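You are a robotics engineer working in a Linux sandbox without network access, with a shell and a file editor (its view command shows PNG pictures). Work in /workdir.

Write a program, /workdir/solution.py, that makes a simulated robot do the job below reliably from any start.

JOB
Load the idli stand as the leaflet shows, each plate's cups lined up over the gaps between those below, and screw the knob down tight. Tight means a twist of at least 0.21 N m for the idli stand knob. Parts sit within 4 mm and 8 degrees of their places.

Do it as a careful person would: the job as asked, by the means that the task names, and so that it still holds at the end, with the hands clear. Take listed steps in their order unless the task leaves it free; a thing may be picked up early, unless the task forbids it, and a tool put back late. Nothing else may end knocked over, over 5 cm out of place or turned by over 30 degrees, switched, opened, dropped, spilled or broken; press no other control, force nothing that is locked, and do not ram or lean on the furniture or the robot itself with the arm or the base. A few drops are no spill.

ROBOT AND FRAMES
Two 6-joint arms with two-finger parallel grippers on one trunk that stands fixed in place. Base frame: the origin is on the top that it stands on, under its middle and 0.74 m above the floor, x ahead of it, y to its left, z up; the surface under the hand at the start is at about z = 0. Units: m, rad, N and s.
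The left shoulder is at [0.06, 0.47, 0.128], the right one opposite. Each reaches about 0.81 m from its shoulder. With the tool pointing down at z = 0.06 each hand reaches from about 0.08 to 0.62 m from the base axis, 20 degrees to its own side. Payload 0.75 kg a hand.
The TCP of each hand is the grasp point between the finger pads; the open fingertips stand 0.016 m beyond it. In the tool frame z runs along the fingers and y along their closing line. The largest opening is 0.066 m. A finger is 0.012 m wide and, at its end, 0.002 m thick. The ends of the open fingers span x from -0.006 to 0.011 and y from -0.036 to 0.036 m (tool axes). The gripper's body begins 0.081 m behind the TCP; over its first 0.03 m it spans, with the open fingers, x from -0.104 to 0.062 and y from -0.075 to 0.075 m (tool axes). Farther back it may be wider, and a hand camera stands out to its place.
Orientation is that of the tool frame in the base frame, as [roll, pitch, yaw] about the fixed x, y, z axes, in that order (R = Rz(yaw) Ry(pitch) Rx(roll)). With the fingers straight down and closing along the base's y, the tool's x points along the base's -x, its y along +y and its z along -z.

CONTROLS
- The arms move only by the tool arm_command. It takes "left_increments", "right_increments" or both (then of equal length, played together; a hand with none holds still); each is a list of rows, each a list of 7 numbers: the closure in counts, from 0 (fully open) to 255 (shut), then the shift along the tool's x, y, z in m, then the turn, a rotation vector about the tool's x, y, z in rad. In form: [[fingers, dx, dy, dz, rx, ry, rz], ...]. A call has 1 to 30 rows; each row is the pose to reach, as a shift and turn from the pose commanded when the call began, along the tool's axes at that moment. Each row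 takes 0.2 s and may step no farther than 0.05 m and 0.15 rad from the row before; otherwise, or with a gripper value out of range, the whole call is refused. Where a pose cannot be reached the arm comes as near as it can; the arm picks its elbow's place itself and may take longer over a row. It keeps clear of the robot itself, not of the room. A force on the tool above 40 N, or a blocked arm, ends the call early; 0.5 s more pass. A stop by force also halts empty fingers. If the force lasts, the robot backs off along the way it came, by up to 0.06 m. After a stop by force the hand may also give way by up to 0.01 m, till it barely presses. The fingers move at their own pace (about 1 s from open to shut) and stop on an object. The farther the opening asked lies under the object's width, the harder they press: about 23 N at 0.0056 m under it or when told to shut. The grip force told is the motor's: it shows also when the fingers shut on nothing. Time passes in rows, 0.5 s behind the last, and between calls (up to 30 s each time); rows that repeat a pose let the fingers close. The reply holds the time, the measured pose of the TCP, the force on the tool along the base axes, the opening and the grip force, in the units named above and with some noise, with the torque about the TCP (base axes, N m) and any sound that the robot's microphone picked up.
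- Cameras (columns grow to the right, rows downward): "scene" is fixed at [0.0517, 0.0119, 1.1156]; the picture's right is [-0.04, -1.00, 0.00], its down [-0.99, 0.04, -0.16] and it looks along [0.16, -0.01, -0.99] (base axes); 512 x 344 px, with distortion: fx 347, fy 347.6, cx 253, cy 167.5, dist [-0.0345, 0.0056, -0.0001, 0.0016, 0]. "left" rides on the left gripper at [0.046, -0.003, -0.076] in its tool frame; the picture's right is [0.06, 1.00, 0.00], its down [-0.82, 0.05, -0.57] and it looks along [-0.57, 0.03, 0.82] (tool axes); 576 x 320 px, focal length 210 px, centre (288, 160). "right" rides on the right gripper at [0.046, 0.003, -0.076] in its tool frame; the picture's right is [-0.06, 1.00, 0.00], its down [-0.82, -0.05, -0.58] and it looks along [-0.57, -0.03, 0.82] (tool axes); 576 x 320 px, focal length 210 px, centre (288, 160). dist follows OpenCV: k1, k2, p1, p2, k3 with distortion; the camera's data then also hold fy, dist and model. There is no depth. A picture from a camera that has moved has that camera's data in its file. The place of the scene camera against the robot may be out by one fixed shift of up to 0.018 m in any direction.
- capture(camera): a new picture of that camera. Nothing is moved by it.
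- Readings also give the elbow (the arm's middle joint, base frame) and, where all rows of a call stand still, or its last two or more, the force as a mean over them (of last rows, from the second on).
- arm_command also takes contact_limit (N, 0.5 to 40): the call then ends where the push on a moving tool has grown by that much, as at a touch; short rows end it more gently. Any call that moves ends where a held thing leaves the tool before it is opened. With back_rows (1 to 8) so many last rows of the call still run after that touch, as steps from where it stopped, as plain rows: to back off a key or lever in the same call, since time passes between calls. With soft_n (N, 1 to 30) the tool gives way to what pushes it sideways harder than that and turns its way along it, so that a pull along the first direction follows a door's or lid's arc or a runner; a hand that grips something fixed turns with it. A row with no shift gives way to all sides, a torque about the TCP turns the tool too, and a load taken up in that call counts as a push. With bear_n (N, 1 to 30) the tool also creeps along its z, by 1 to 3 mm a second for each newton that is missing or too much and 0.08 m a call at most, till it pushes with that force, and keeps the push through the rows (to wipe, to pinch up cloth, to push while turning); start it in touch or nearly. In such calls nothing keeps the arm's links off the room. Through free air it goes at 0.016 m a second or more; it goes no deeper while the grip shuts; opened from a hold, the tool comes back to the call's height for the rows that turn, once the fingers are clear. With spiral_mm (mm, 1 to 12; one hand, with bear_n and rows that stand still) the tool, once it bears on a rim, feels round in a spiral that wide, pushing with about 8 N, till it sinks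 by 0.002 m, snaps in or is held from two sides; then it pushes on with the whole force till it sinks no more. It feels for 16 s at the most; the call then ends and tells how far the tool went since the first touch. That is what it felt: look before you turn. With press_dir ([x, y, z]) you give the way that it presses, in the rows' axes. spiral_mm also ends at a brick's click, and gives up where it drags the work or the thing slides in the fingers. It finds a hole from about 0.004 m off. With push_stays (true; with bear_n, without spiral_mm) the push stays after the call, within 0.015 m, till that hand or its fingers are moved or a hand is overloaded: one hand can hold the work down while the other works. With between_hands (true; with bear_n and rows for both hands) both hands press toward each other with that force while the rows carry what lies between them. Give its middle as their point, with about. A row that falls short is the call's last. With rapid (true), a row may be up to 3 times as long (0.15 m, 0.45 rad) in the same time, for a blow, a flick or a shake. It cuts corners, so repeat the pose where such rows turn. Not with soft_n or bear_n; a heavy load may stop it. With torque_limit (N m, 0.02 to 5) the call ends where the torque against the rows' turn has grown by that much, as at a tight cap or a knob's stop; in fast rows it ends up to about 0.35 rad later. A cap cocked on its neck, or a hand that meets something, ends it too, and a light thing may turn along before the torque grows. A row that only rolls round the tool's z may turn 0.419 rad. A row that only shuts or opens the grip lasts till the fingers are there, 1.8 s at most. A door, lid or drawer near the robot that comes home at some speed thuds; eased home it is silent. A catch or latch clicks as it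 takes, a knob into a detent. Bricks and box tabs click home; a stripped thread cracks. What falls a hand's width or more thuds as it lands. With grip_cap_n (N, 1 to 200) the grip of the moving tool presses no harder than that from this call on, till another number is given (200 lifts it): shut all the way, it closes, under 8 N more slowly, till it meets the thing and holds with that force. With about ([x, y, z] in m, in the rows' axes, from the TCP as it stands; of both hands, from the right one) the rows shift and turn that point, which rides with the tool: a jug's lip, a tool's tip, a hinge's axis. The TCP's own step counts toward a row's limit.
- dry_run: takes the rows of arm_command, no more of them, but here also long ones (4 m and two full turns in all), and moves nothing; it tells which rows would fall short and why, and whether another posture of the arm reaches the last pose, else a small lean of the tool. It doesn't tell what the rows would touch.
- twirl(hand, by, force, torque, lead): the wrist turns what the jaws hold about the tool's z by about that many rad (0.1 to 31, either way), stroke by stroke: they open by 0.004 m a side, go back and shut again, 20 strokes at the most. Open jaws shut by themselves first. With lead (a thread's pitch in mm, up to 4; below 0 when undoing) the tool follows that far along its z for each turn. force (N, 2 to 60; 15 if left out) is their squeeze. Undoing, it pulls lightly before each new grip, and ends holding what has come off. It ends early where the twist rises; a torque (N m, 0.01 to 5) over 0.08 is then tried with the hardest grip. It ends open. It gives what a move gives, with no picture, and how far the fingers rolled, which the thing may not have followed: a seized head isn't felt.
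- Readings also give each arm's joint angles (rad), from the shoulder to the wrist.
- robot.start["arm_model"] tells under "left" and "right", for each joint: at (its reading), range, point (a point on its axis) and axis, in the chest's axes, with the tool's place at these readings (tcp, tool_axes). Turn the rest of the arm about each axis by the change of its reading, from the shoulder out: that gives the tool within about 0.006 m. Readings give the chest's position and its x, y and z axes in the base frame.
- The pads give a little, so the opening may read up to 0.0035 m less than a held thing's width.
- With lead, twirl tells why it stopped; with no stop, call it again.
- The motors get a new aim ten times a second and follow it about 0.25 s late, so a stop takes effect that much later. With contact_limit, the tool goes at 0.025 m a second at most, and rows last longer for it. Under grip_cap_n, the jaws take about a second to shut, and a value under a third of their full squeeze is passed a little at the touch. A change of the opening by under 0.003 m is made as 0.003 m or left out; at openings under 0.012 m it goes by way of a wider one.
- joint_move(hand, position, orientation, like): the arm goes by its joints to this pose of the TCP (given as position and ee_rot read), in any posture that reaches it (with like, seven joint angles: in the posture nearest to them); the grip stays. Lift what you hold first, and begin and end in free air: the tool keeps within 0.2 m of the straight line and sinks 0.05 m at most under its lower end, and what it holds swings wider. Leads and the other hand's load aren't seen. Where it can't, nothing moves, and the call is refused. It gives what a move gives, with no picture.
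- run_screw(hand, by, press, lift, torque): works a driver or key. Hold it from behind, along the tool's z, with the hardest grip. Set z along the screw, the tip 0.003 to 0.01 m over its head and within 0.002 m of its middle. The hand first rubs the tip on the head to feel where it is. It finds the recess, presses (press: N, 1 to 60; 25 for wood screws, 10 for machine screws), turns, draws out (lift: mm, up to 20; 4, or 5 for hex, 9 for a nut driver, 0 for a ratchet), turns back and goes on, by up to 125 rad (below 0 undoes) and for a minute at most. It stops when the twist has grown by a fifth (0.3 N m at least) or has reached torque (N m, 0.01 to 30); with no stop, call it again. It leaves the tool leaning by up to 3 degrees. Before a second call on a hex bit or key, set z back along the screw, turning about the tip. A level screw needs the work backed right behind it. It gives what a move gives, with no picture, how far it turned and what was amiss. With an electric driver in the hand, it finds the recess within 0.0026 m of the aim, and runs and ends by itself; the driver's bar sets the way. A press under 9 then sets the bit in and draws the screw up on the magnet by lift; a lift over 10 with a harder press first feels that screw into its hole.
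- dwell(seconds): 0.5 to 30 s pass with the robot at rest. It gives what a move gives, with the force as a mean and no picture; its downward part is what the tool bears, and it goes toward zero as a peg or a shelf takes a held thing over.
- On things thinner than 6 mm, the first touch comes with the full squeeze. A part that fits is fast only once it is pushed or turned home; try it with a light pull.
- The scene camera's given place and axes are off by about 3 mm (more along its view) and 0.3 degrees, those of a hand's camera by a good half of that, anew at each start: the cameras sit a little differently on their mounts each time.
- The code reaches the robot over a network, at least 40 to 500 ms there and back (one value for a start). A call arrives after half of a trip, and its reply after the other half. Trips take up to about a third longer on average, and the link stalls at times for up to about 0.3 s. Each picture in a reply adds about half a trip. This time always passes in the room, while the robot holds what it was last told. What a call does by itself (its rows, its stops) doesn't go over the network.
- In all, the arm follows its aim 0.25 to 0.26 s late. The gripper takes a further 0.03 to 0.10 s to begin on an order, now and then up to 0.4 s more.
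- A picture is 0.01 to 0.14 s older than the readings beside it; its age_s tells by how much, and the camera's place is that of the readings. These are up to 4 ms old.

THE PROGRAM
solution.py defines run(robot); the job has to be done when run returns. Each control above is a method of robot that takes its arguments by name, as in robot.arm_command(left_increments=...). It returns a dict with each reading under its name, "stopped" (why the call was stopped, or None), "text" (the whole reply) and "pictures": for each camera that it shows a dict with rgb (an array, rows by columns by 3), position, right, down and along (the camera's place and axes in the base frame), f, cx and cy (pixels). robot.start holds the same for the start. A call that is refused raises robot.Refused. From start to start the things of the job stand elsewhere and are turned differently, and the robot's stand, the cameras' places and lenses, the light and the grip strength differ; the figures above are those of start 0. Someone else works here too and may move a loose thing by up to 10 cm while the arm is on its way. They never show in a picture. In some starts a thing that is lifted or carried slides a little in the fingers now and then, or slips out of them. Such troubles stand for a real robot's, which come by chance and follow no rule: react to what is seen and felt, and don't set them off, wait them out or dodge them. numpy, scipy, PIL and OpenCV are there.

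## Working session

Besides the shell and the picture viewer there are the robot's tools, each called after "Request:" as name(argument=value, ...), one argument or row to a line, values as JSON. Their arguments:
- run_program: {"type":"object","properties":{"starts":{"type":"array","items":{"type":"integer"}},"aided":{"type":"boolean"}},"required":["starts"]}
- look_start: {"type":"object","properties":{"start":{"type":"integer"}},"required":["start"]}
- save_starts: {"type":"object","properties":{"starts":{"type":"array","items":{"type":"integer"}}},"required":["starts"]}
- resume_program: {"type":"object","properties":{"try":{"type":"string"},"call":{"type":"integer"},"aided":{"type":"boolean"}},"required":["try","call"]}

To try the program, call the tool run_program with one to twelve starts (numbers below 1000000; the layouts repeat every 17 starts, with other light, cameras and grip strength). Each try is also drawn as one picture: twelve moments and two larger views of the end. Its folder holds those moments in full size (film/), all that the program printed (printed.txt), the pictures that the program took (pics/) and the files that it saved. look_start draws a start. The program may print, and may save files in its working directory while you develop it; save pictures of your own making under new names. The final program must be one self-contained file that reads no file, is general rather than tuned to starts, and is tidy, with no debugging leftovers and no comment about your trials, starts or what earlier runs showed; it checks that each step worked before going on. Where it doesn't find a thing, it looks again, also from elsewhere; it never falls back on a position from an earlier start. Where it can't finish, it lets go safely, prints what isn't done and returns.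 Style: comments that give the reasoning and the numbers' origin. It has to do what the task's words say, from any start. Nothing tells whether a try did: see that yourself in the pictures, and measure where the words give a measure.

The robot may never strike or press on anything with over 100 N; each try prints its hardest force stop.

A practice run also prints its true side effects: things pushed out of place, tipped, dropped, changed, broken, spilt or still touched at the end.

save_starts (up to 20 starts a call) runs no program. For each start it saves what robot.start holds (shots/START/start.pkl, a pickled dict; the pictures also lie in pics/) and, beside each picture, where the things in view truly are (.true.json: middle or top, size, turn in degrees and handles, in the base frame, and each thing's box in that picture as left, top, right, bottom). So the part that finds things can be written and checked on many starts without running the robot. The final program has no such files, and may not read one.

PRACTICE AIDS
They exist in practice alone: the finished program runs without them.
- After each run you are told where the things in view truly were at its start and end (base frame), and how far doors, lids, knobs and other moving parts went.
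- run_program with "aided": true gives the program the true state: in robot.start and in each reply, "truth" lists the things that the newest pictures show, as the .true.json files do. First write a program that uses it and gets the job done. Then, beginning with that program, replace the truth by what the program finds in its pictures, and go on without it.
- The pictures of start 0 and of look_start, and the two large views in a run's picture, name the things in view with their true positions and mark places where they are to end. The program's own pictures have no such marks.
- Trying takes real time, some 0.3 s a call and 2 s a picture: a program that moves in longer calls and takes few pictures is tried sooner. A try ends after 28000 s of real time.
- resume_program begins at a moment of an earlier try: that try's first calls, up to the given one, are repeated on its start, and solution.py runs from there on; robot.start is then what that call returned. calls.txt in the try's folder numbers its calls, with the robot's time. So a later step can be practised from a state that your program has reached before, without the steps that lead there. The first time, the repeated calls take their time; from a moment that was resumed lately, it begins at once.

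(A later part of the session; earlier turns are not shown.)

View /workdir/runs/057_start267/film.png

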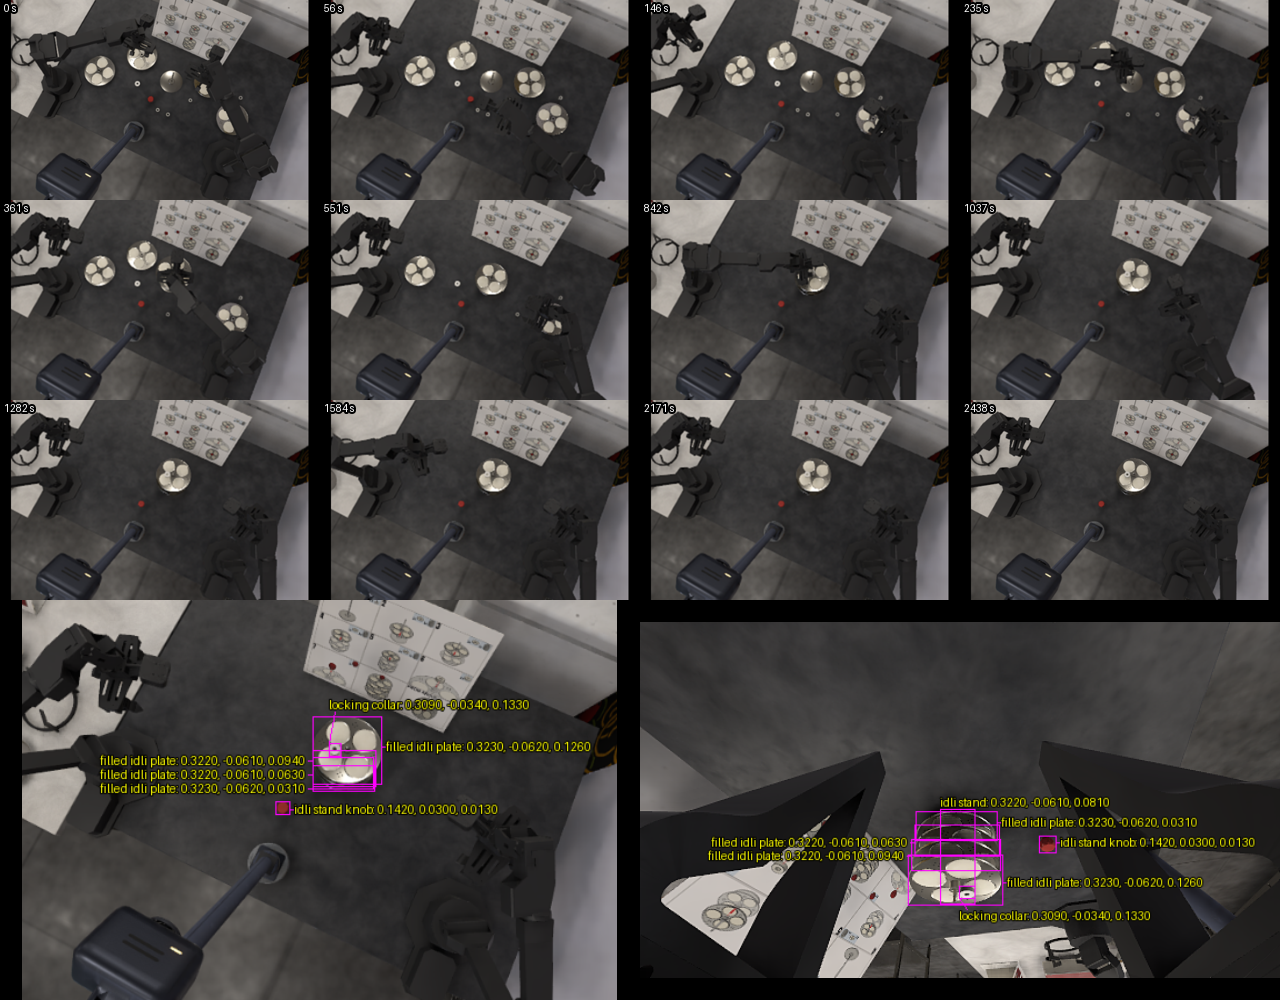

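```bash
cd /workdir; ls runs/057_start267/pics | wc -l; sed -n 1,3p runs/057_start267/calls.txt | cut -c1-400; cat dev/pm.py; cat dev/build.sh; wc -l src/* dev/src/* 2>/dev/null; ls dev
```

```text
852
1 0.8 s joint_move
2 1.6 s joint_move
3 6.8 s arm_command
import sys,glob,json,cv2,numpy as np,os
run,first,last,out=sys.argv[1],int(sys.argv[2]),int(sys.argv[3]),sys.argv[4]
fs=sorted(glob.glob(f'/workdir/runs/{run}/pics/*.png'),key=lambda f:int(os.path.basename(f).split('_')[0]))
fs=[f for f in fs if not os.path.basename(f).startswith('000')]
caps=[l.split()[:2] for l in open(f'/workdir/runs/{run}/calls.txt') if 'capture' in l]
print(len(fs),len(caps)); ims=[]
for f,(n,t) in zip(fs,caps):
    if first<=int(n)<=last:
        im=np.ascontiguousarray(cv2.imread(f)[::-1,::-1]); j=json.load(open(f[:-3]+'json'))
        cv2.putText(im,f"{n} {t}s {os.path.basename(f)[:-4]} {j['position']}",(4,14),0,.45,(0,255,255),1); ims.append(im)
while len(ims)%3: ims.append(ims[0]*0)
cv2.imwrite(out,np.vstack([np.hstack(ims[i:i+3]) for i in range(0,len(ims),3)]))
#!/bin/bash
# build.sh [extra files...]: dev build; build.sh final: clean build
cd /workdir
if [ "$1" = final ]; then cat src/[0a-y]_*.py > solution.py; else cat src/[0a-y]_*.py "$@" dev/wrap.py > solution.py; fi
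python -m py_compile solution.py && wc -l solution.py
   15 src/0_doc.py
  205 src/a_geom.py
  364 src/b_see.py
  213 src/c_arm.py
  104 src/d_find.py
  127 src/e_plan.py
  170 src/f_scene.py
  596 src/g_job.py
 1794 total
base0.py
build.sh
close.py
crop.py
ctx.sh
drops.py
dry.py
dry2.py
dry3.py
ed.py
ed1.py
ed2.py
ed3.py
final_037.py
final_045.py
final_056.py
fingers.py
fit0.py
jt.py
jt2.py
kn.py
kp.py
kp2.py
lib.py
mast.py
mast2.py
mont.py
off.py
ov.py
plan.py
pm.py
sd.py
sheet.py
show.py
sol_012.py
src_012
src_025
src_027
src_030
src_032
src_034
src_037
src_045
src_056
stat.py
sum.sh
t1.py
t10.py
t11.py
t12.py
t13.py
t14.py
t15.py
t16.py
t17.py
t18.py
t2.py
t3.py
t4.py
t5.py
t6.py
t7.py
t8.py
t9.py
tq.py
tr.py
twist.py
wrap.py
x1.py
x10.py
x11.py
x12.py
x2.py
x3.py
x4.py
x5.py
x6.py
x7.py
x8.py
x9.py
```

```bash
cd /workdir; sed -n 1,330p src/g_job.py
```

```text
# ------------------------------------------------------------------ the job
class Job(Scene):
    FAIR, NARROW = 0.5, 0.3     # grades of merit
    # Farther than this from the shoulder, an upright hand over the rod has the arm nearly straight.
    KNOB_REACH = 0.505
    # Offsets tried if a bore misses the rod. The chamfers take up 2.3 mm, so these leave no gap. Their x is toward
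    # the shoulder, which comes first: a soft arm that bears on the rod's tip gives way outward.
    SEARCH = np.vstack([np.zeros(3), 2.5 * MM * unit(np.array([0, 60, -60, 180, 120, -120]) * DEG),
                        5 * MM * unit(np.arange(10) * 36 * DEG)])
    ROLL = 2.4     # the knob is turned between this and its negative; the wrist's stops are at 3.05
    # The stand alone slips round at under 0.2 N m. This push adds half as much again, and the pads still hold it.
    PRESS = 7.0
    # 0.21 N m is asked for. The fingers and the stand give way at about 0.33.
    TWIST, LEAST_TWIST, WRIST_FRICTION = 0.26, 0.24, 0.035
    HOVER = 0.045     # so high, the fingers clear all that lies on the table
    BERTH = 0.07      # so far from the plates' rims, a part leaves room for half the hand's width
    PATIENCE = 20     # steps for one part, of which a mishap takes two

    def __init__(self, robot):
        super().__init__(robot)
        self.checked = 0         # so many parts have been seen on their seats
        self.tight = False
        self.bearing = False     # whether the knob has been felt to bear on the collar
        self.barred = []         # tool poses at which taking or leaving a thing has failed

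    # ---- choosing
    def gap_yaw(self, level):
        """The yaw that puts a plate's cups over the gaps below. The lowest plate is set square to the robot."""
        return self.world.yaw(self.stack[level - 2]) + QUARTER / 2 if level > 1 else 0.0

    def best_seat(self, arm, level, grip):
        """Merit and pose of the best way to hold a part on its seat, given its pose in the tool frame."""
        kind = ORDER[level]
        yaws = self.gap_yaw(level) + np.arange(4) * QUARTER if kind == "plate" else ALL_ROUND
        poses = [upright(self.rod + UP * SEATS[level], yaw) for yaw in yaws]
        return self.room().best_hold(arm.chain, kind, grip, poses)

    def best_way(self, thing, foot, room, leans=(LEAN,), headings=None, arms=None, level=None):
        """The best way to take a thing that rests on `foot`; with `level`, such that it can go on to that seat."""
        ways = []
        for arm, lean in product(arms or self.arms, leans):
            onward = 1.0 if level is None else None
            for heading in yaw_of(foot) + np.arange(48) * 7.5 * DEG if headings is None else headings:
                tool = grasp(thing.kind, foot[:3, 3], heading, lean, thing.tilt)
                merit = room.merit(arm.chain, tool, thing.kind) - any(alike(tool, other) for other in self.barred)
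                if merit > 0:
                    if onward is None or thing.kind == "plate" and level is not None:
                        onward = self.best_seat(arm, level, inverse(tool) @ foot)[0]
                    merit = 0.9 * min(merit, onward) + 0.1 * min(max(merit, onward), 2 * min(merit, onward))
                    # A plate's hub is narrowest 22.5 degrees from the cups. Held otherwise, it may turn in the fingers.
                    if thing.kind == "plate" and abs(wrap(heading - yaw_of(foot) - 22.5 * DEG, 45 * DEG)) > DEG:
                        merit *= 0.6
                ways.append(Way(merit, arm, heading, lean))
        return max(ways, key=lambda way: way.merit)

    def way_to_right(self, thing, foot, room):
        """The best way to take a toppled part such that leaning the hand over will right it, and the yaw to give it."""
        swing, options = thing.tilt - next_tilt(thing.tilt), []
        # Any yaw will do for a knob that is upside down, and either end of a spacer.
        for yaw in yaw_of(foot) + ALL_ROUND[::1 if thing.tilt == np.pi else 12 if thing.kind == "spacer" else 24]:
            for heading, lean in ((yaw, MIDDLE_LEAN - swing / 2), (yaw + np.pi, MIDDLE_LEAN + swing / 2)):
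                options.append((self.best_way(thing, foot, room, [lean], [heading]), yaw))
        return max(options, key=lambda option: option[0].merit)

    def turns(self):
        """The loose parts with their levels, in order. Those nearest to the stand go first, while there is room."""
        waiting = {kind: self.loose(kind) for kind in ORDER}
        return [(waiting[kind].pop(0), level) for level, kind in enumerate(ORDER)
                if level >= len(self.stack) and waiting[kind]]

    def way_to_seat(self, thing, level, foot=None):
        """The best way to take an upright part when its turn has come."""
        gone = [other for other, its_level in self.turns() if its_level < level or other.index == thing.index]
        room = self.room(level, gone)
        foot = self.world.foot(thing) if foot is None else foot
        return self.best_way(thing, foot, room, [LEAN * (thing.kind != "knob")], level=level)

    def free_spot(self, thing, level, arm, grip, tilt, least=0.1):
        """The nearest foot on which a hand with this grip can leave the thing so tilted, and take it on from there.

        If there is none of fair merit, one above `least` will do.
        """
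        room, left, rest = self.room(len(self.stack), [thing]), copy.copy(thing), resting(thing.kind, tilt)
        left.tilt = tilt
        spots = np.array([[x, y, 0] for x in np.arange(0.09, 0.43, 0.03) for y in np.arange(-0.36, 0.37, 0.03)])
        spots = spots[(room.free_radius(spots) > RADIUS[thing.kind] + 0.025)
                      & (np.linalg.norm(spots - self.rod, axis=1) > 0.19)]
        cost = np.linalg.norm(spots - self.world.place(thing), axis=1)
        if not self.surveyed:     # after a mishap the stand may be up to 10 cm from where it was
            cost += 3 * np.maximum(0.29 - np.linalg.norm(spots - self.rod, axis=1), 0)
        for tool in self.barred:
            cost += np.linalg.norm((spots - tool[:3, 3])[:, :2], axis=1) < 0.06
        best = None
        for spot in spots[np.argsort(cost)]:
            feet = [upright(spot, yaw) for yaw in ALL_ROUND]
            feet = [foot for foot in feet if not tilt or self.way_to_right(left, foot, room)[0].merit > self.FAIR]
            merit, foot = room.best_hold(arm.chain, thing.kind, grip @ inverse(rest), feet)
            if merit > least and not tilt:
                merit = min(merit, self.way_to_seat(left, level, foot).merit)
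            if merit > self.FAIR:
                return foot
            if merit > least:
                best, least = foot, merit
        return best

    def knob_reach(self, places):
        return np.min([np.linalg.norm((places - arm.chain.shoulder)[..., :2], axis=-1) for arm in self.arms], axis=0)

    def spot_for_stand(self):
        """Where the stand had best be to reach the knob and all parts: within 36 mm of its place, if that will do."""
        shifts = np.arange(0, 0.14, 4 * MM)[:, None, None] * unit(np.arange(36) * 10 * DEG)
        spots = self.rod + shifts.reshape(-1, 3)
        moved, reach = np.linalg.norm(spots - self.rod, axis=1), self.knob_reach(spots) - self.KNOB_REACH
        cost = np.maximum(reach, 0) + 10 * np.maximum(reach - 0.018, 0) + 0.1 * moved + 2 * np.maximum(moved - 0.036, 0)
        blocked = self.room().free_radius(spots) < RADIUS["plate" if self.plates() else "stand"] + 8 * MM
        for thing in self.loose():
            # A plate on the stand must not reach far over one on the table, and the hand needs room at a small part.
            apart = np.linalg.norm(spots - self.world.place(thing), axis=1)
            blocked |= apart < 0.16 * (thing.kind == "plate")
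            cost += 0.4 * np.maximum(0.11 - apart, 0)
            cost += 5 * thing.hemmed * np.maximum(self.BERTH + RADIUS["plate"] + RADIUS[thing.kind] - apart, 0)
        return spots[np.argmin(cost + (blocked & (moved > 0)))]

    # ---- handling
    def hover(self, thing, way):
        """Brings the open hand over the pose in which it would hold the thing."""
        tool = grasp(thing.kind, self.world.place(thing) + UP * self.HOVER, way.heading, way.lean, thing.tilt)
        self.hand_over(way.arm)
        way.arm.opening = Arm.FULL_OPENING
        way.arm.move(aloft(tool), polar=True)
        self.watch_stand(way.arm)
        way.arm.move(tool)

    def close_on(self, thing, way):
        world, arm, kind = self.world, way.arm, thing.kind

        def above(rise):
            return grasp(kind, world.place(thing) + UP * rise, way.heading, way.lean, thing.tilt)

        shown = self.marker if thing is self.stand else thing
        self.barred.append(above(0))     # unless it succeeds
        self.hover(thing, way)
        self.confirm(arm, shown)
        arm.opening = GRIP_WIDTH[kind] + PLAY
        arm.settle(above(0.022), 2 * MM, 3 * MM)
        arm.step(above(0.012))
        self.confirm(arm, shown)
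        arm.step(above(0.006))
        arm.step(above(0.0025))
        if max(arm.settle(above(0), 1.2 * MM, 1.5 * MM, 6)) > 2.2 * MM:
            raise Mishap(f"the fingers did not get round the {kind}")
        arm.fingers(0.0)
        if not arm.fits(thing):
            raise Mishap(f"the fingers did not close on the {kind}")
        self.barred.pop()

    def take(self, thing, way):
        self.close_on(thing, way)
        self.astray.add(thing.kind)
        if thing.tilt:     # the pads have squared it up
            self.world.turn_to(thing, way.heading + QUARTER * round((self.world.yaw(thing) - way.heading) / QUARTER))
        way.arm.held, way.arm.grip = thing, inverse(way.arm.camera) @ self.world.pose(thing)

    def lift(self, arm):
        tool = shifted(arm.tool, UP * 0.012)
        arm.step(tool)
        # It must rise clear of the plates on the stand.
        away = (arm.part[:3, 3] - self.rod) * [1, 1, 0]
        need = (RADIUS["plate"] + RADIUS[arm.held.kind] + 0.025) * bool(self.plates())
        tool = shifted(tool, away * max(need / np.linalg.norm(away) - 1, 0) + UP * 0.02)
        arm.move(tool)
        self.check_grip(arm)
        arm.rise()

    def check_grip(self, arm):
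        """Makes sure that the part is still held, and finds how it lies in the fingers now."""
        if not arm.fits(arm.held):
            raise Mishap(f"the {arm.held.kind} is no longer in the fingers")
        if arm.held.tilt:
            return     # the fingers hide too much of its silhouette
        view, _ = self.look(arm)
        support, grip = refit(view, arm.held, arm.grip, inverse(arm.camera) @ arm.tool)
        if support > 0.35:     # a held part shows 0.5 to 0.9 of its outline
            arm.grip = grip
        elif self.surveyed:     # after a mishap it has to be put down, however it lies
            raise Mishap(f"the {arm.held.kind} does not lie as it should in the fingers")

    def let_go(self, arm):
        """Opens the fingers and raises them just over the thing."""
        kind, arm.held = arm.held.kind, None
        arm.fingers(GRIP_WIDTH[kind] + PLAY)
        arm.move(shifted(arm.tool, UP * 0.025))
        arm.fingers(Arm.FULL_OPENING)

    def lower(self, arm, pose):
        """Brings the held thing down to this pose on the table, however it lies in the fingers."""
        def at(height):
            return arm.holding(shifted(pose, UP * height))

        if arm.held is not self.stand:
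            arm.move(aloft(at(0)), polar=True)
            if self.surveyed:
                self.watch_stand(arm)
            arm.move(at(0.03))
            self.check_grip(arm)
            arm.step(at(0.015))
        for height in (8 * MM, 3 * MM):
            arm.step(at(height))
        for _ in range(3):
            # On the way down friction reads as up to 10 N. Well over that, it is the table.
            if arm.push > 15 or arm.settle(at(0), tries=1)[1] < 1.2 * MM:
                break

    def set_down(self, arm, foot):
        thing, rest = arm.held, resting(arm.held.kind, arm.held.tilt)
        self.barred.append(arm.holding(foot @ rest))     # unless it succeeds
        self.lower(arm, foot @ rest)
        self.barred.pop()
        foot = arm.part @ inverse(rest)
        self.world.put(thing, [*foot[:2, 3], 0, yaw_of(foot)], [2 * MM, 2 * MM, 0.1 * MM, 0.05])
        self.let_go(arm)
        if self.surveyed and not thing.tilt:
            self.confirm(arm, thing)
            self.astray.discard(thing.kind)
        arm.rise()

    def relocate(self, thing, level, way, tilt, least=0.1):
        """Takes a part that way and leaves it so tilted on a free spot. Tells whether there was one."""
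        tool = grasp(thing.kind, self.world.place(thing), way.heading, way.lean, thing.tilt)
        foot = self.free_spot(thing, level, way.arm, inverse(tool) @ self.world.pose(thing), tilt, least)
        if foot is not None:
            self.take(thing, way)
            self.lift(way.arm)
            toppled, thing.tilt = bool(thing.tilt), tilt
            self.set_down(way.arm, foot)
            thing.doubtful = toppled     # it may have rolled, or fallen over again
        return foot is not None

    def move_aside(self, thing, level, least, margin=6 * MM):
        """Takes a part as it lies to where the hand will get at it, by a way with more merit than `least`, if any."""
        room, foot = self.room(len(self.stack), [thing]), self.world.foot(thing)
        room.margin = margin
        # The pads go on either side of a toppled part, or on its two ends if it lies level.
        headings = yaw_of(foot) + ALL_ROUND[::6 if thing.tilt == QUARTER else 12] if 0 < thing.tilt < np.pi else None
        leans = [LEAN] if thing.kind == "plate" else [LEAN, 0.0, FAR_LEAN, BACK_LEAN]
        ways = [self.best_way(thing, foot, room, [lean], headings, [arm]) for arm, lean in product(self.arms, leans)]
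        ways.sort(key=lambda way: -way.merit * (1.0 if way.lean == LEAN else 0.6))
        return any(way.merit > least and self.relocate(thing, level, way, thing.tilt, least) for way in ways)

    def stand_up(self, thing, level):
        """Rights a toppled part, or else brings it to where that can be done. Tells whether there was a way."""
        way, yaw = self.way_to_right(thing, self.world.foot(thing), self.room(len(self.stack), [thing]))
        self.world.turn_to(thing, yaw)
        righted = way.merit > 0 and self.relocate(thing, level, way, next_tilt(thing.tilt))
        return righted or self.move_aside(thing, level, 0)

    def note_hemmed(self, thing):
        """Asks for the stand to be drawn away from a part, if it is near. Tells whether that is yet to be tried."""
        if thing.hemmed or self.world.apart(thing, self.rod) > self.BERTH + RADIUS["plate"] + RADIUS[thing.kind]:
            return False
        thing.hemmed = True
        return True

    def make_room(self, thing, level):
        """For a part that no hand gets at: moves a neighbour or the stand away, or else comes closer than usual."""
        for other, its_level in self.turns():
            gap = self.world.apart(other, self.world.place(thing)) - RADIUS[other.kind] - RADIUS[thing.kind]
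            if other is not thing and gap < 0.022 and self.move_aside(other, its_level, 0):
                return
        if not self.note_hemmed(thing) and not self.move_aside(thing, level, 0, margin=0.0):
            raise Mishap(f"the {thing.kind} cannot be reached")

    def examine(self, thing):
        """Looks from close by, and from two sides, how a part lies that may have toppled."""
        world, views, headings, thing.tilt = self.world, [], None, 0.0
        for _ in range(2):
            raised = shifted(world.foot(thing), UP * self.HOVER)
            way = self.best_way(thing, raised, self.room(len(self.stack)), [LEAN], headings)
            if way.merit > 0:
                self.hover(thing, way)
                views.append(self.look(way.arm)[0])
                way.arm.rise()
            headings = way.heading + np.array([-120, -105, -90, -75, 75, 90, 105, 120]) * DEG
        if not views and self.note_hemmed(thing):
            return
        score, thing.tilt, foot = posture(world, views, thing.kind, world.place(thing))
        world.put(thing, [*foot[:2, 3], 0, yaw_of(foot)], [2 * MM, 2 * MM, 0.1 * MM, 0.07 * (0 < thing.tilt < np.pi)])
        thing.doubtful = False
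        if score < -3:     # a half hidden spacer scores 2 or more, the bare table under -10
            world.things.remove(thing)

    def shift_stand(self, spot):
        way = self.best_way(self.stand, frame(self.rod), self.room())
        arm = way.arm
        self.take(self.stand, way)
        arm.step(shifted(arm.tool, UP * 8 * MM))
        self.lower(arm, upright(spot, yaw_of(arm.part)))
        self.stand_moved(arm.part[:3, 3] - self.rod)
        self.let_go(arm)
        self.inspect(arm, self.marker)

    def inspect(self, arm, thing):
        """From a hand that is over the stand: looks, backs off and looks again. The thing must show."""
        seen = self.look(arm)[1]
        arm.rise()
        arm.move(drawn_back(arm.tool, 0.08))
        if thing not in seen + self.look(arm)[1]:
            raise Mishap(f"the {thing.kind} is not seen on the stand")

    def sink(self, arm, poses, slack=1.5 * MM):
        """Goes down through the poses, unless it stalls more than `slack` over one. Tells whether it got there."""
        for pose in poses:
            left = [np.inf] * 3
            while left[-1] > slack:
                if left[-1] > left[-3] - 0.5 * MM:     # two steps have gained nothing
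                    return False
                arm.step(pose)
                left.append((arm.tool - pose)[2, 3])
        return True

    def on_rod(self, arm):
        """A function that gives the tool pose for the held part at a height on the rod, turned as it is to end."""
        merit, seat = self.best_seat(arm, len(self.stack), inverse(arm.tool) @ arm.part)
        if merit <= 0:
            raise Mishap(f"the {arm.held.kind} has slid too far in the fingers")
        return lambda height: arm.holding(frame(self.rod + UP * height, seat[:3, :3]))

    def thread(self, arm):
```

```bash
cd /workdir; sed -n 330,600p src/g_job.py
```

```text
    def thread(self, arm):
        """Brings the held part's bore onto the rod. Returns `on_rod`'s function, with the offset that did it."""
        kind, centred, aside = arm.held.kind, self.on_rod(arm), self.SEARCH[0]
        over = HEIGHT["stand"] - HUB_FROM * (kind == "plate")     # where the bore meets the rod's tip

        def at(height):
            return shifted(centred(height), aside)

        arm.move(drawn_back(aloft(at(over + 16 * MM)), 0.11), polar=True)
        self.check_grip(arm)
        self.watch_stand(arm)
        arm.move(aloft(at(over + 16 * MM)))
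        arm.step(at(over + 14 * MM))
        for aside in carry(spin(2, np.arctan2(*(arm.chain.shoulder - self.rod)[1::-1])), self.SEARCH):
            self.check_grip(arm)
            arm.step(at(over + 9 * MM))
            arm.step(at(over + 5 * MM))
            self.check_grip(arm)
            arm.settle(at(over + 3 * MM), along=1.5 * MM)
            depths = (0, 2 * MM, COUNTERBORE - MM) if kind == "knob" else (0, 3 * MM, 7 * MM)
            if self.sink(arm, [at(over - depth) for depth in depths]):
                arm.held.mounted = True
                return at
            arm.move(at(over + 12 * MM))
        raise Mishap(f"the {kind} did not find the rod")

    def seat(self, arm, at):
        """Guides a threaded part down to its seat and leaves it there."""
        thing, level = arm.held, len(self.stack)
        # At the lowest seat the hand's housing would meet the rod's tip, so that spacer drops the last bit.
        housing = carry(at(SEATS[level]), HOUSING)
        end = SEATS[level] + max(HEIGHT["stand"] - housing[:, 2].min(), 0.5 * MM)
        for _ in range(4):
            heights = np.arange(arm.part[2, 3] - 8 * MM, end + 7 * MM, -14 * MM)
            self.sink(arm, (at(height) for height in (*heights, end + 4 * MM)), 3 * MM)
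            # If the hand was stopped, the part may have slid in the fingers and be down already.
            self.check_grip(arm)
            if arm.part[2, 3] < end + 7 * MM:
                break
        else:
            raise Mishap(f"the {thing.kind} did not go down the rod")
        self.sink(arm, [at(end + 2 * MM), at(end)])     # what is left of that, it slides by itself
        self.stacked(thing, yaw_of(arm.part))
        self.let_go(arm)
        self.inspect(arm, thing)
        self.checked = len(self.stack)

    def stacked(self, thing, yaw):
        height = HEIGHT["stand"] - COUNTERBORE if thing.kind == "knob" else SEATS[len(self.stack)]
        self.world.loosen([self.stand] + self.stack, [1.5 * MM, 1.5 * MM, 0, 0.01])
        self.world.put(thing, [*self.rod[:2], height, yaw], [0.4 * MM, 0.4 * MM, 0.7 * MM, 0.04], self.stand)
        self.stack.append(thing)
        thing.mounted = True
        self.cover()

    def cover(self):
        """Notes how far up the top part hides the things below it."""
        *below, top = [self.stand] + self.stack
        top.covered = 0.0
        for thing in below:
            thing.covered = self.world.place(top)[2] + HEIGHT[top.kind]

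    def check_top(self):
        """After a mishap at the rod: looks whether the last part is on it. If not, it has to be found again."""
        thing = self.stack[-1]
        way = self.best_way(thing, self.world.pose(thing), self.room())
        self.hover(thing, way)
        if not self.shows(way.arm, thing):
            self.stack.pop()
            self.cover()
            self.surveyed = False
        self.checked = len(self.stack)
        way.arm.rise()

    def turn_plate(self):
        """Lifts the top plate just off its seat and puts it back with its cups over the gaps."""
        plate = self.stack.pop()
        way = self.best_way(plate, self.world.pose(plate), self.room(without=[plate]), level=len(self.stack))
        self.stack.append(plate)
        self.take(plate, way)
        self.stack.pop()
        way.arm.step(shifted(way.arm.tool, UP * 5 * MM))
        self.seat(way.arm, self.on_rod(way.arm))

    def sight_rod(self, arm):
        """Looks at the stand from the posture in which the hand will come with a plate that hides it."""
        self.hand_over(arm)
        heading = np.arctan2(*(self.rod - arm.chain.shoulder)[1::-1])
        arm.move(drawn_back(aloft(grasp("spacer", self.rod, heading, LEAN)), 0.08), polar=True)
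        self.confirm(arm, self.marker)

    # ---- the knob
    def try_knob(self, arm, at):
        """Makes sure by a push and a short turn that the held knob is on the rod: else it would fall when let go."""
        bottom = HEIGHT["stand"] - COUNTERBORE
        # One camera tells a held part's height only to 3 mm, so the hand goes on by that much unless it is stopped.
        self.sink(arm, [at(bottom - 3 * MM)])
        arm.press(self.PRESS)
        arm.roll(0.8)
        sunk = bottom - arm.part[2, 3]
        arm.press(-self.PRESS)
        # A knob that has met the rod's tip off centre swings between the pads and lets the hand down by 2 cm.
        # One that rests on its thread rides up in them by 3 mm at most.
        if sunk > 10 * MM:
            arm.held.mounted = False
            raise Mishap("the knob has not gone onto the rod")

    def follow_stand(self, arm):
        """Turning the knob walks the stand by a millimetre or two. Returns the angle that it has turned clockwise."""
        yaw = self.world.yaw(self.marker)
        self.world.loosen([self.stand] + self.stack, [2 * MM, 2 * MM, 0, 0.05])
        self.world.loosen(self.stack[-1:], [0, 0, 0.5 * MM, 0])
        self.confirm(arm, self.marker)
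        return yaw - self.world.yaw(self.marker)

    def stroke(self, arm):
        """Turns the gripped knob as far as the wrist goes or till it resists, and lets go. Returns the twist felt."""
        twists = [0.0, 0.0]
        arm.press(self.PRESS)
        while arm.rolled < self.ROLL - 0.05 and np.mean(twists[-2:]) < self.TWIST:
            # Once the knob bears on the collar, its twist grows by 0.04 N m in a tenth of a radian.
            self.bearing |= min(twists[-2:]) > 0.11
            bearing = self.bearing or twists[-1] > 0.08
            arm.roll(min(0.1 if bearing else 0.4, self.ROLL - arm.rolled))
            twists.append(arm.twist - self.WRIST_FRICTION)
            # More turning is no use once the stand goes round too or the knob works out of the fingers.
            if not arm.fits(self.stack[-1]) or bearing and self.follow_stand(arm) > 2.5 * DEG:
                break
        arm.press(-self.PRESS)
        arm.fingers(GRIP_WIDTH["knob"] + 1.3 * PLAY)
        self.follow_stand(arm)
        return np.convolve(twists, [0.5, 0.5]).max()     # two readings together, for their noise of 0.02 N m

    def screw_down(self, arm):
        """With the fingers shut on the knob: runs it down stroke by stroke, and tightens it."""
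        knob, world, home = self.stack[-1], self.world, self.rod
        for _ in range(16):     # it takes 8 strokes: the pitch is 1.25 mm
            twist = self.stroke(arm)
            seated = world.place(knob)[2] < SEATS[-1] + 2.5 * MM
            if twist > self.LEAST_TWIST:
                break
            # Back by whole eighths of a turn, at which the knob's flats meet the pads again.
            arm.roll(-np.pi / 4 * int((arm.rolled + self.ROLL) / (np.pi / 4)), 0.4)
            self.confirm(arm, knob)
            # A grip that is off centre walks the stand, so it is put off centre toward where the stand was.
            spot = self.rod + np.clip(0.3 * (home - self.rod), -1.2 * MM, 1.2 * MM)
            tool = grasp("knob", spot + UP * world.place(knob)[2], heading_of(arm.tool), 0.0)
            # The last step goes down, so that the joints' friction takes nothing from the push.
            arm.step(shifted(tool, UP * 3 * MM))
            arm.settle(tool, along=1.5 * MM, tries=4)
            arm.fingers(0.0)
            if not arm.fits(knob):
                raise Mishap("the fingers did not close on the knob")
        else:
            raise Mishap("the knob did not get tight")
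        if not seated:
            raise Mishap("the knob binds above the collar")
        self.tight = True
        arm.fingers(Arm.FULL_OPENING)
        arm.rise()

    # ---- the whole
    def advance(self):
        """Does the next thing that needs doing."""
        level, world = len(self.stack), self.world
        if not self.surveyed or any(thing.misses > 2 for thing in self.loose() + [self.marker]):
            return self.survey()
        if self.checked < level:
            return self.check_top()
        if level == len(ORDER):
            way = self.best_way(self.stack[-1], world.pose(self.stack[-1]), self.room(), [0.0])
            self.close_on(self.stack[-1], way)
            return self.screw_down(way.arm)
        if level > 2 and ORDER[level - 1] == "plate":
            # Half the 8 degrees allowed: the rest is for the measurement and the tightening.
            if abs(wrap(world.yaw(self.stack[-1]) - self.gap_yaw(level - 1), QUARTER)) > 4 * DEG:
                return self.turn_plate()
        if self.knob_reach(self.rod) > self.KNOB_REACH + 0.012 or any(thing.hemmed for thing in self.loose()):
            spot = self.spot_for_stand()
            if np.linalg.norm(spot - self.rod) > 8 * MM:
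                return self.shift_stand(spot)
        for thing, its_level in self.turns():
            if thing.doubtful:
                return self.examine(thing)
            if thing.tilt:
                if self.stand_up(thing, its_level):
                    return
            elif thing.kind != "plate":
                merit = self.way_to_seat(thing, its_level).merit
                # A little under fair, or else a part that was just put on a fair spot might be moved again.
                if merit < self.FAIR - 0.1 and self.move_aside(thing, its_level, max(merit + 0.2, 0)):
                    return
        parts = self.loose(ORDER[level])
        if not parts:
            raise Mishap(f"no {ORDER[level]} was found")
        options = [(self.way_to_seat(thing, level), thing) for thing in parts if not thing.tilt]
        options = [(way, thing) for way, thing in options if way.merit > 0]
        if not options:
            return self.make_room(parts[0], level)
        way, thing = max(options, key=lambda option: min(option[0].merit, self.NARROW))
        arm = way.arm
        if thing.kind == "plate":
            self.sight_rod(arm)
        self.take(thing, way)
        self.lift(arm)
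        at = self.thread(arm)
        if thing.kind == "knob":
            self.try_knob(arm, at)
            self.stacked(thing, 0.0)
            arm.held = None
            return self.screw_down(arm)
        self.seat(arm, at)

    def recover(self):
        """Empties the hands without harm and gets them clear, so that everything can be looked for again."""
        self.surveyed = False
        for arm in self.arms:
            thing = arm.held
            if thing and thing.mounted:
                self.stacked(thing, yaw_of(arm.part))
            elif thing and thing is not self.stand and arm.fits(thing):
                arm.rise()
                level = ORDER.index(thing.kind, len(self.stack))
                foot = self.free_spot(thing, level, arm, inverse(arm.tool) @ arm.part, thing.tilt)
                self.set_down(arm, self.world.foot(thing) if foot is None else foot)
            arm.held = None
            arm.fingers(max(arm.opening, min(arm.width + PLAY, Arm.FULL_OPENING)))
            arm.rise()

    def work(self):
        """Goes on step by step. After a mishap it clears the hands and looks for everything again."""
        steps, shaken = Counter(), False
        while not self.tight and steps[len(self.stack)] < self.PATIENCE:
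            steps[len(self.stack)] += 1
            try:
                if shaken:
                    self.recover()
                    shaken = False
                self.advance()
            except Mishap as mishap:
                print(f"Trying again: {mishap}.")
                shaken = True

    def withdraw(self):
        """Leaves the hands empty and clear of the things."""
        for _ in range(3):
            try:
                self.recover()
                return self.hand_over()
            except Mishap as mishap:
                print(f"While withdrawing: {mishap}.")
        print("Not done: the hands could not be brought to rest.")

    def report(self):
        if self.tight:
            print("The stand is loaded and the knob is tight.")
        else:
            left = Counter(ORDER[self.checked:])
            missing = "".join(f"{count} {kind}{'s' * (count > 1)} not on the stand; " for kind, count in left.items())
            print(f"Not done: {missing}the knob is not screwed tight.")


def run(robot):
    job = Job(robot)
    job.work()
    job.withdraw()
    job.report()
```

```bash
cd /workdir; awk '$2>830 && $2<1040' runs/057_start267/calls.txt | tr '\n' ';' | sed 's/ s / /g; s/arm_command/ac/g; s/capture/CAP/g; s/joint_move/JM/g'
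```

```text
562 830.9 ac;563 833.7 ac;564 833.7 CAP;565 834.0 CAP;566 836.4 ac;567 837.8 ac;568 837.9 CAP;569 839.2 ac;570 840.4 ac;571 840.5 CAP;572 841.8 ac;573 843.0 ac;574 844.2 ac;575 845.4 ac;576 846.6 ac;577 847.8 ac;578 849.0 ac;579 850.2 ac;580 851.3 ac;581 852.5 ac;582 853.7 ac;583 854.9 ac;584 856.1 ac;585 857.3 ac;586 858.5 ac;587 859.6 ac;588 860.8 ac;589 862.0 ac;590 863.2 ac;591 863.3 CAP;592 865.0 ac;593 866.2 ac;594 866.3 CAP;595 868.8 ac;596 871.4 ac;597 874.0 ac;598 876.6 ac;599 879.2 ac;600 881.6 ac;601 884.2 ac;602 886.6 ac;603 889.1 ac;604 891.6 ac;605 893.9 ac;606 895.9 ac;607 896.0 CAP;608 898.8 ac;609 901.1 ac;610 902.5 ac;611 904.1 ac;612 905.7 ac;613 905.8 CAP;614 908.2 ac;615 910.2 ac;616 910.3 CAP;617 911.5 ac;618 912.9 ac;619 914.1 ac;620 919.5 ac;621 923.7 ac;622 923.7 CAP;623 926.2 ac;624 926.3 CAP;625 930.3 ac;626 930.4 CAP;627 933.2 ac;628 933.2 CAP;629 936.9 ac;630 937.0 CAP;631 941.0 ac;632 941.0 CAP;633 943.9 ac;634 948.0 ac;635 948.1 CAP;636 950.8 ac;637 950.8 CAP;638 954.9 ac;639 954.9 CAP;640 958.0 ac;641 958.0 CAP;642 961.5 ac;643 961.5 CAP;644 965.6 ac;645 965.6 CAP;646 972.1 ac;647 978.7 ac;648 979.7 ac;649 979.7 CAP;650 981.2 ac;651 981.4 CAP;652 981.5 CAP;653 983.0 ac;654 989.6 ac;655 990.5 ac;656 994.7 ac;657 994.8 CAP;658 997.2 ac;659 997.3 CAP;660 1001.3 ac;661 1001.4 CAP;662 1004.2 ac;663 1004.3 CAP;664 1007.7 ac;665 1007.8 CAP;666 1011.8 ac;667 1011.9 CAP;668 1014.7 ac;669 1018.9 ac;670 1019.2 CAP;671 1021.8 ac;672 1021.9 CAP;673 1025.9 ac;674 1026.0 CAP;675 1029.0 ac;676 1029.0 CAP;677 1032.5 ac;678 1032.6 CAP;679 1036.6 ac;680 1036.6 CAP;
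```

```bash
cd /workdir; python dev/pm.py 057_start267 548 616 /tmp/a.png; python -c "
import cv2; print(cv2.imread('/tmp/a.png').shape)"
```

```text
423 423
(1600, 1728, 3)
```

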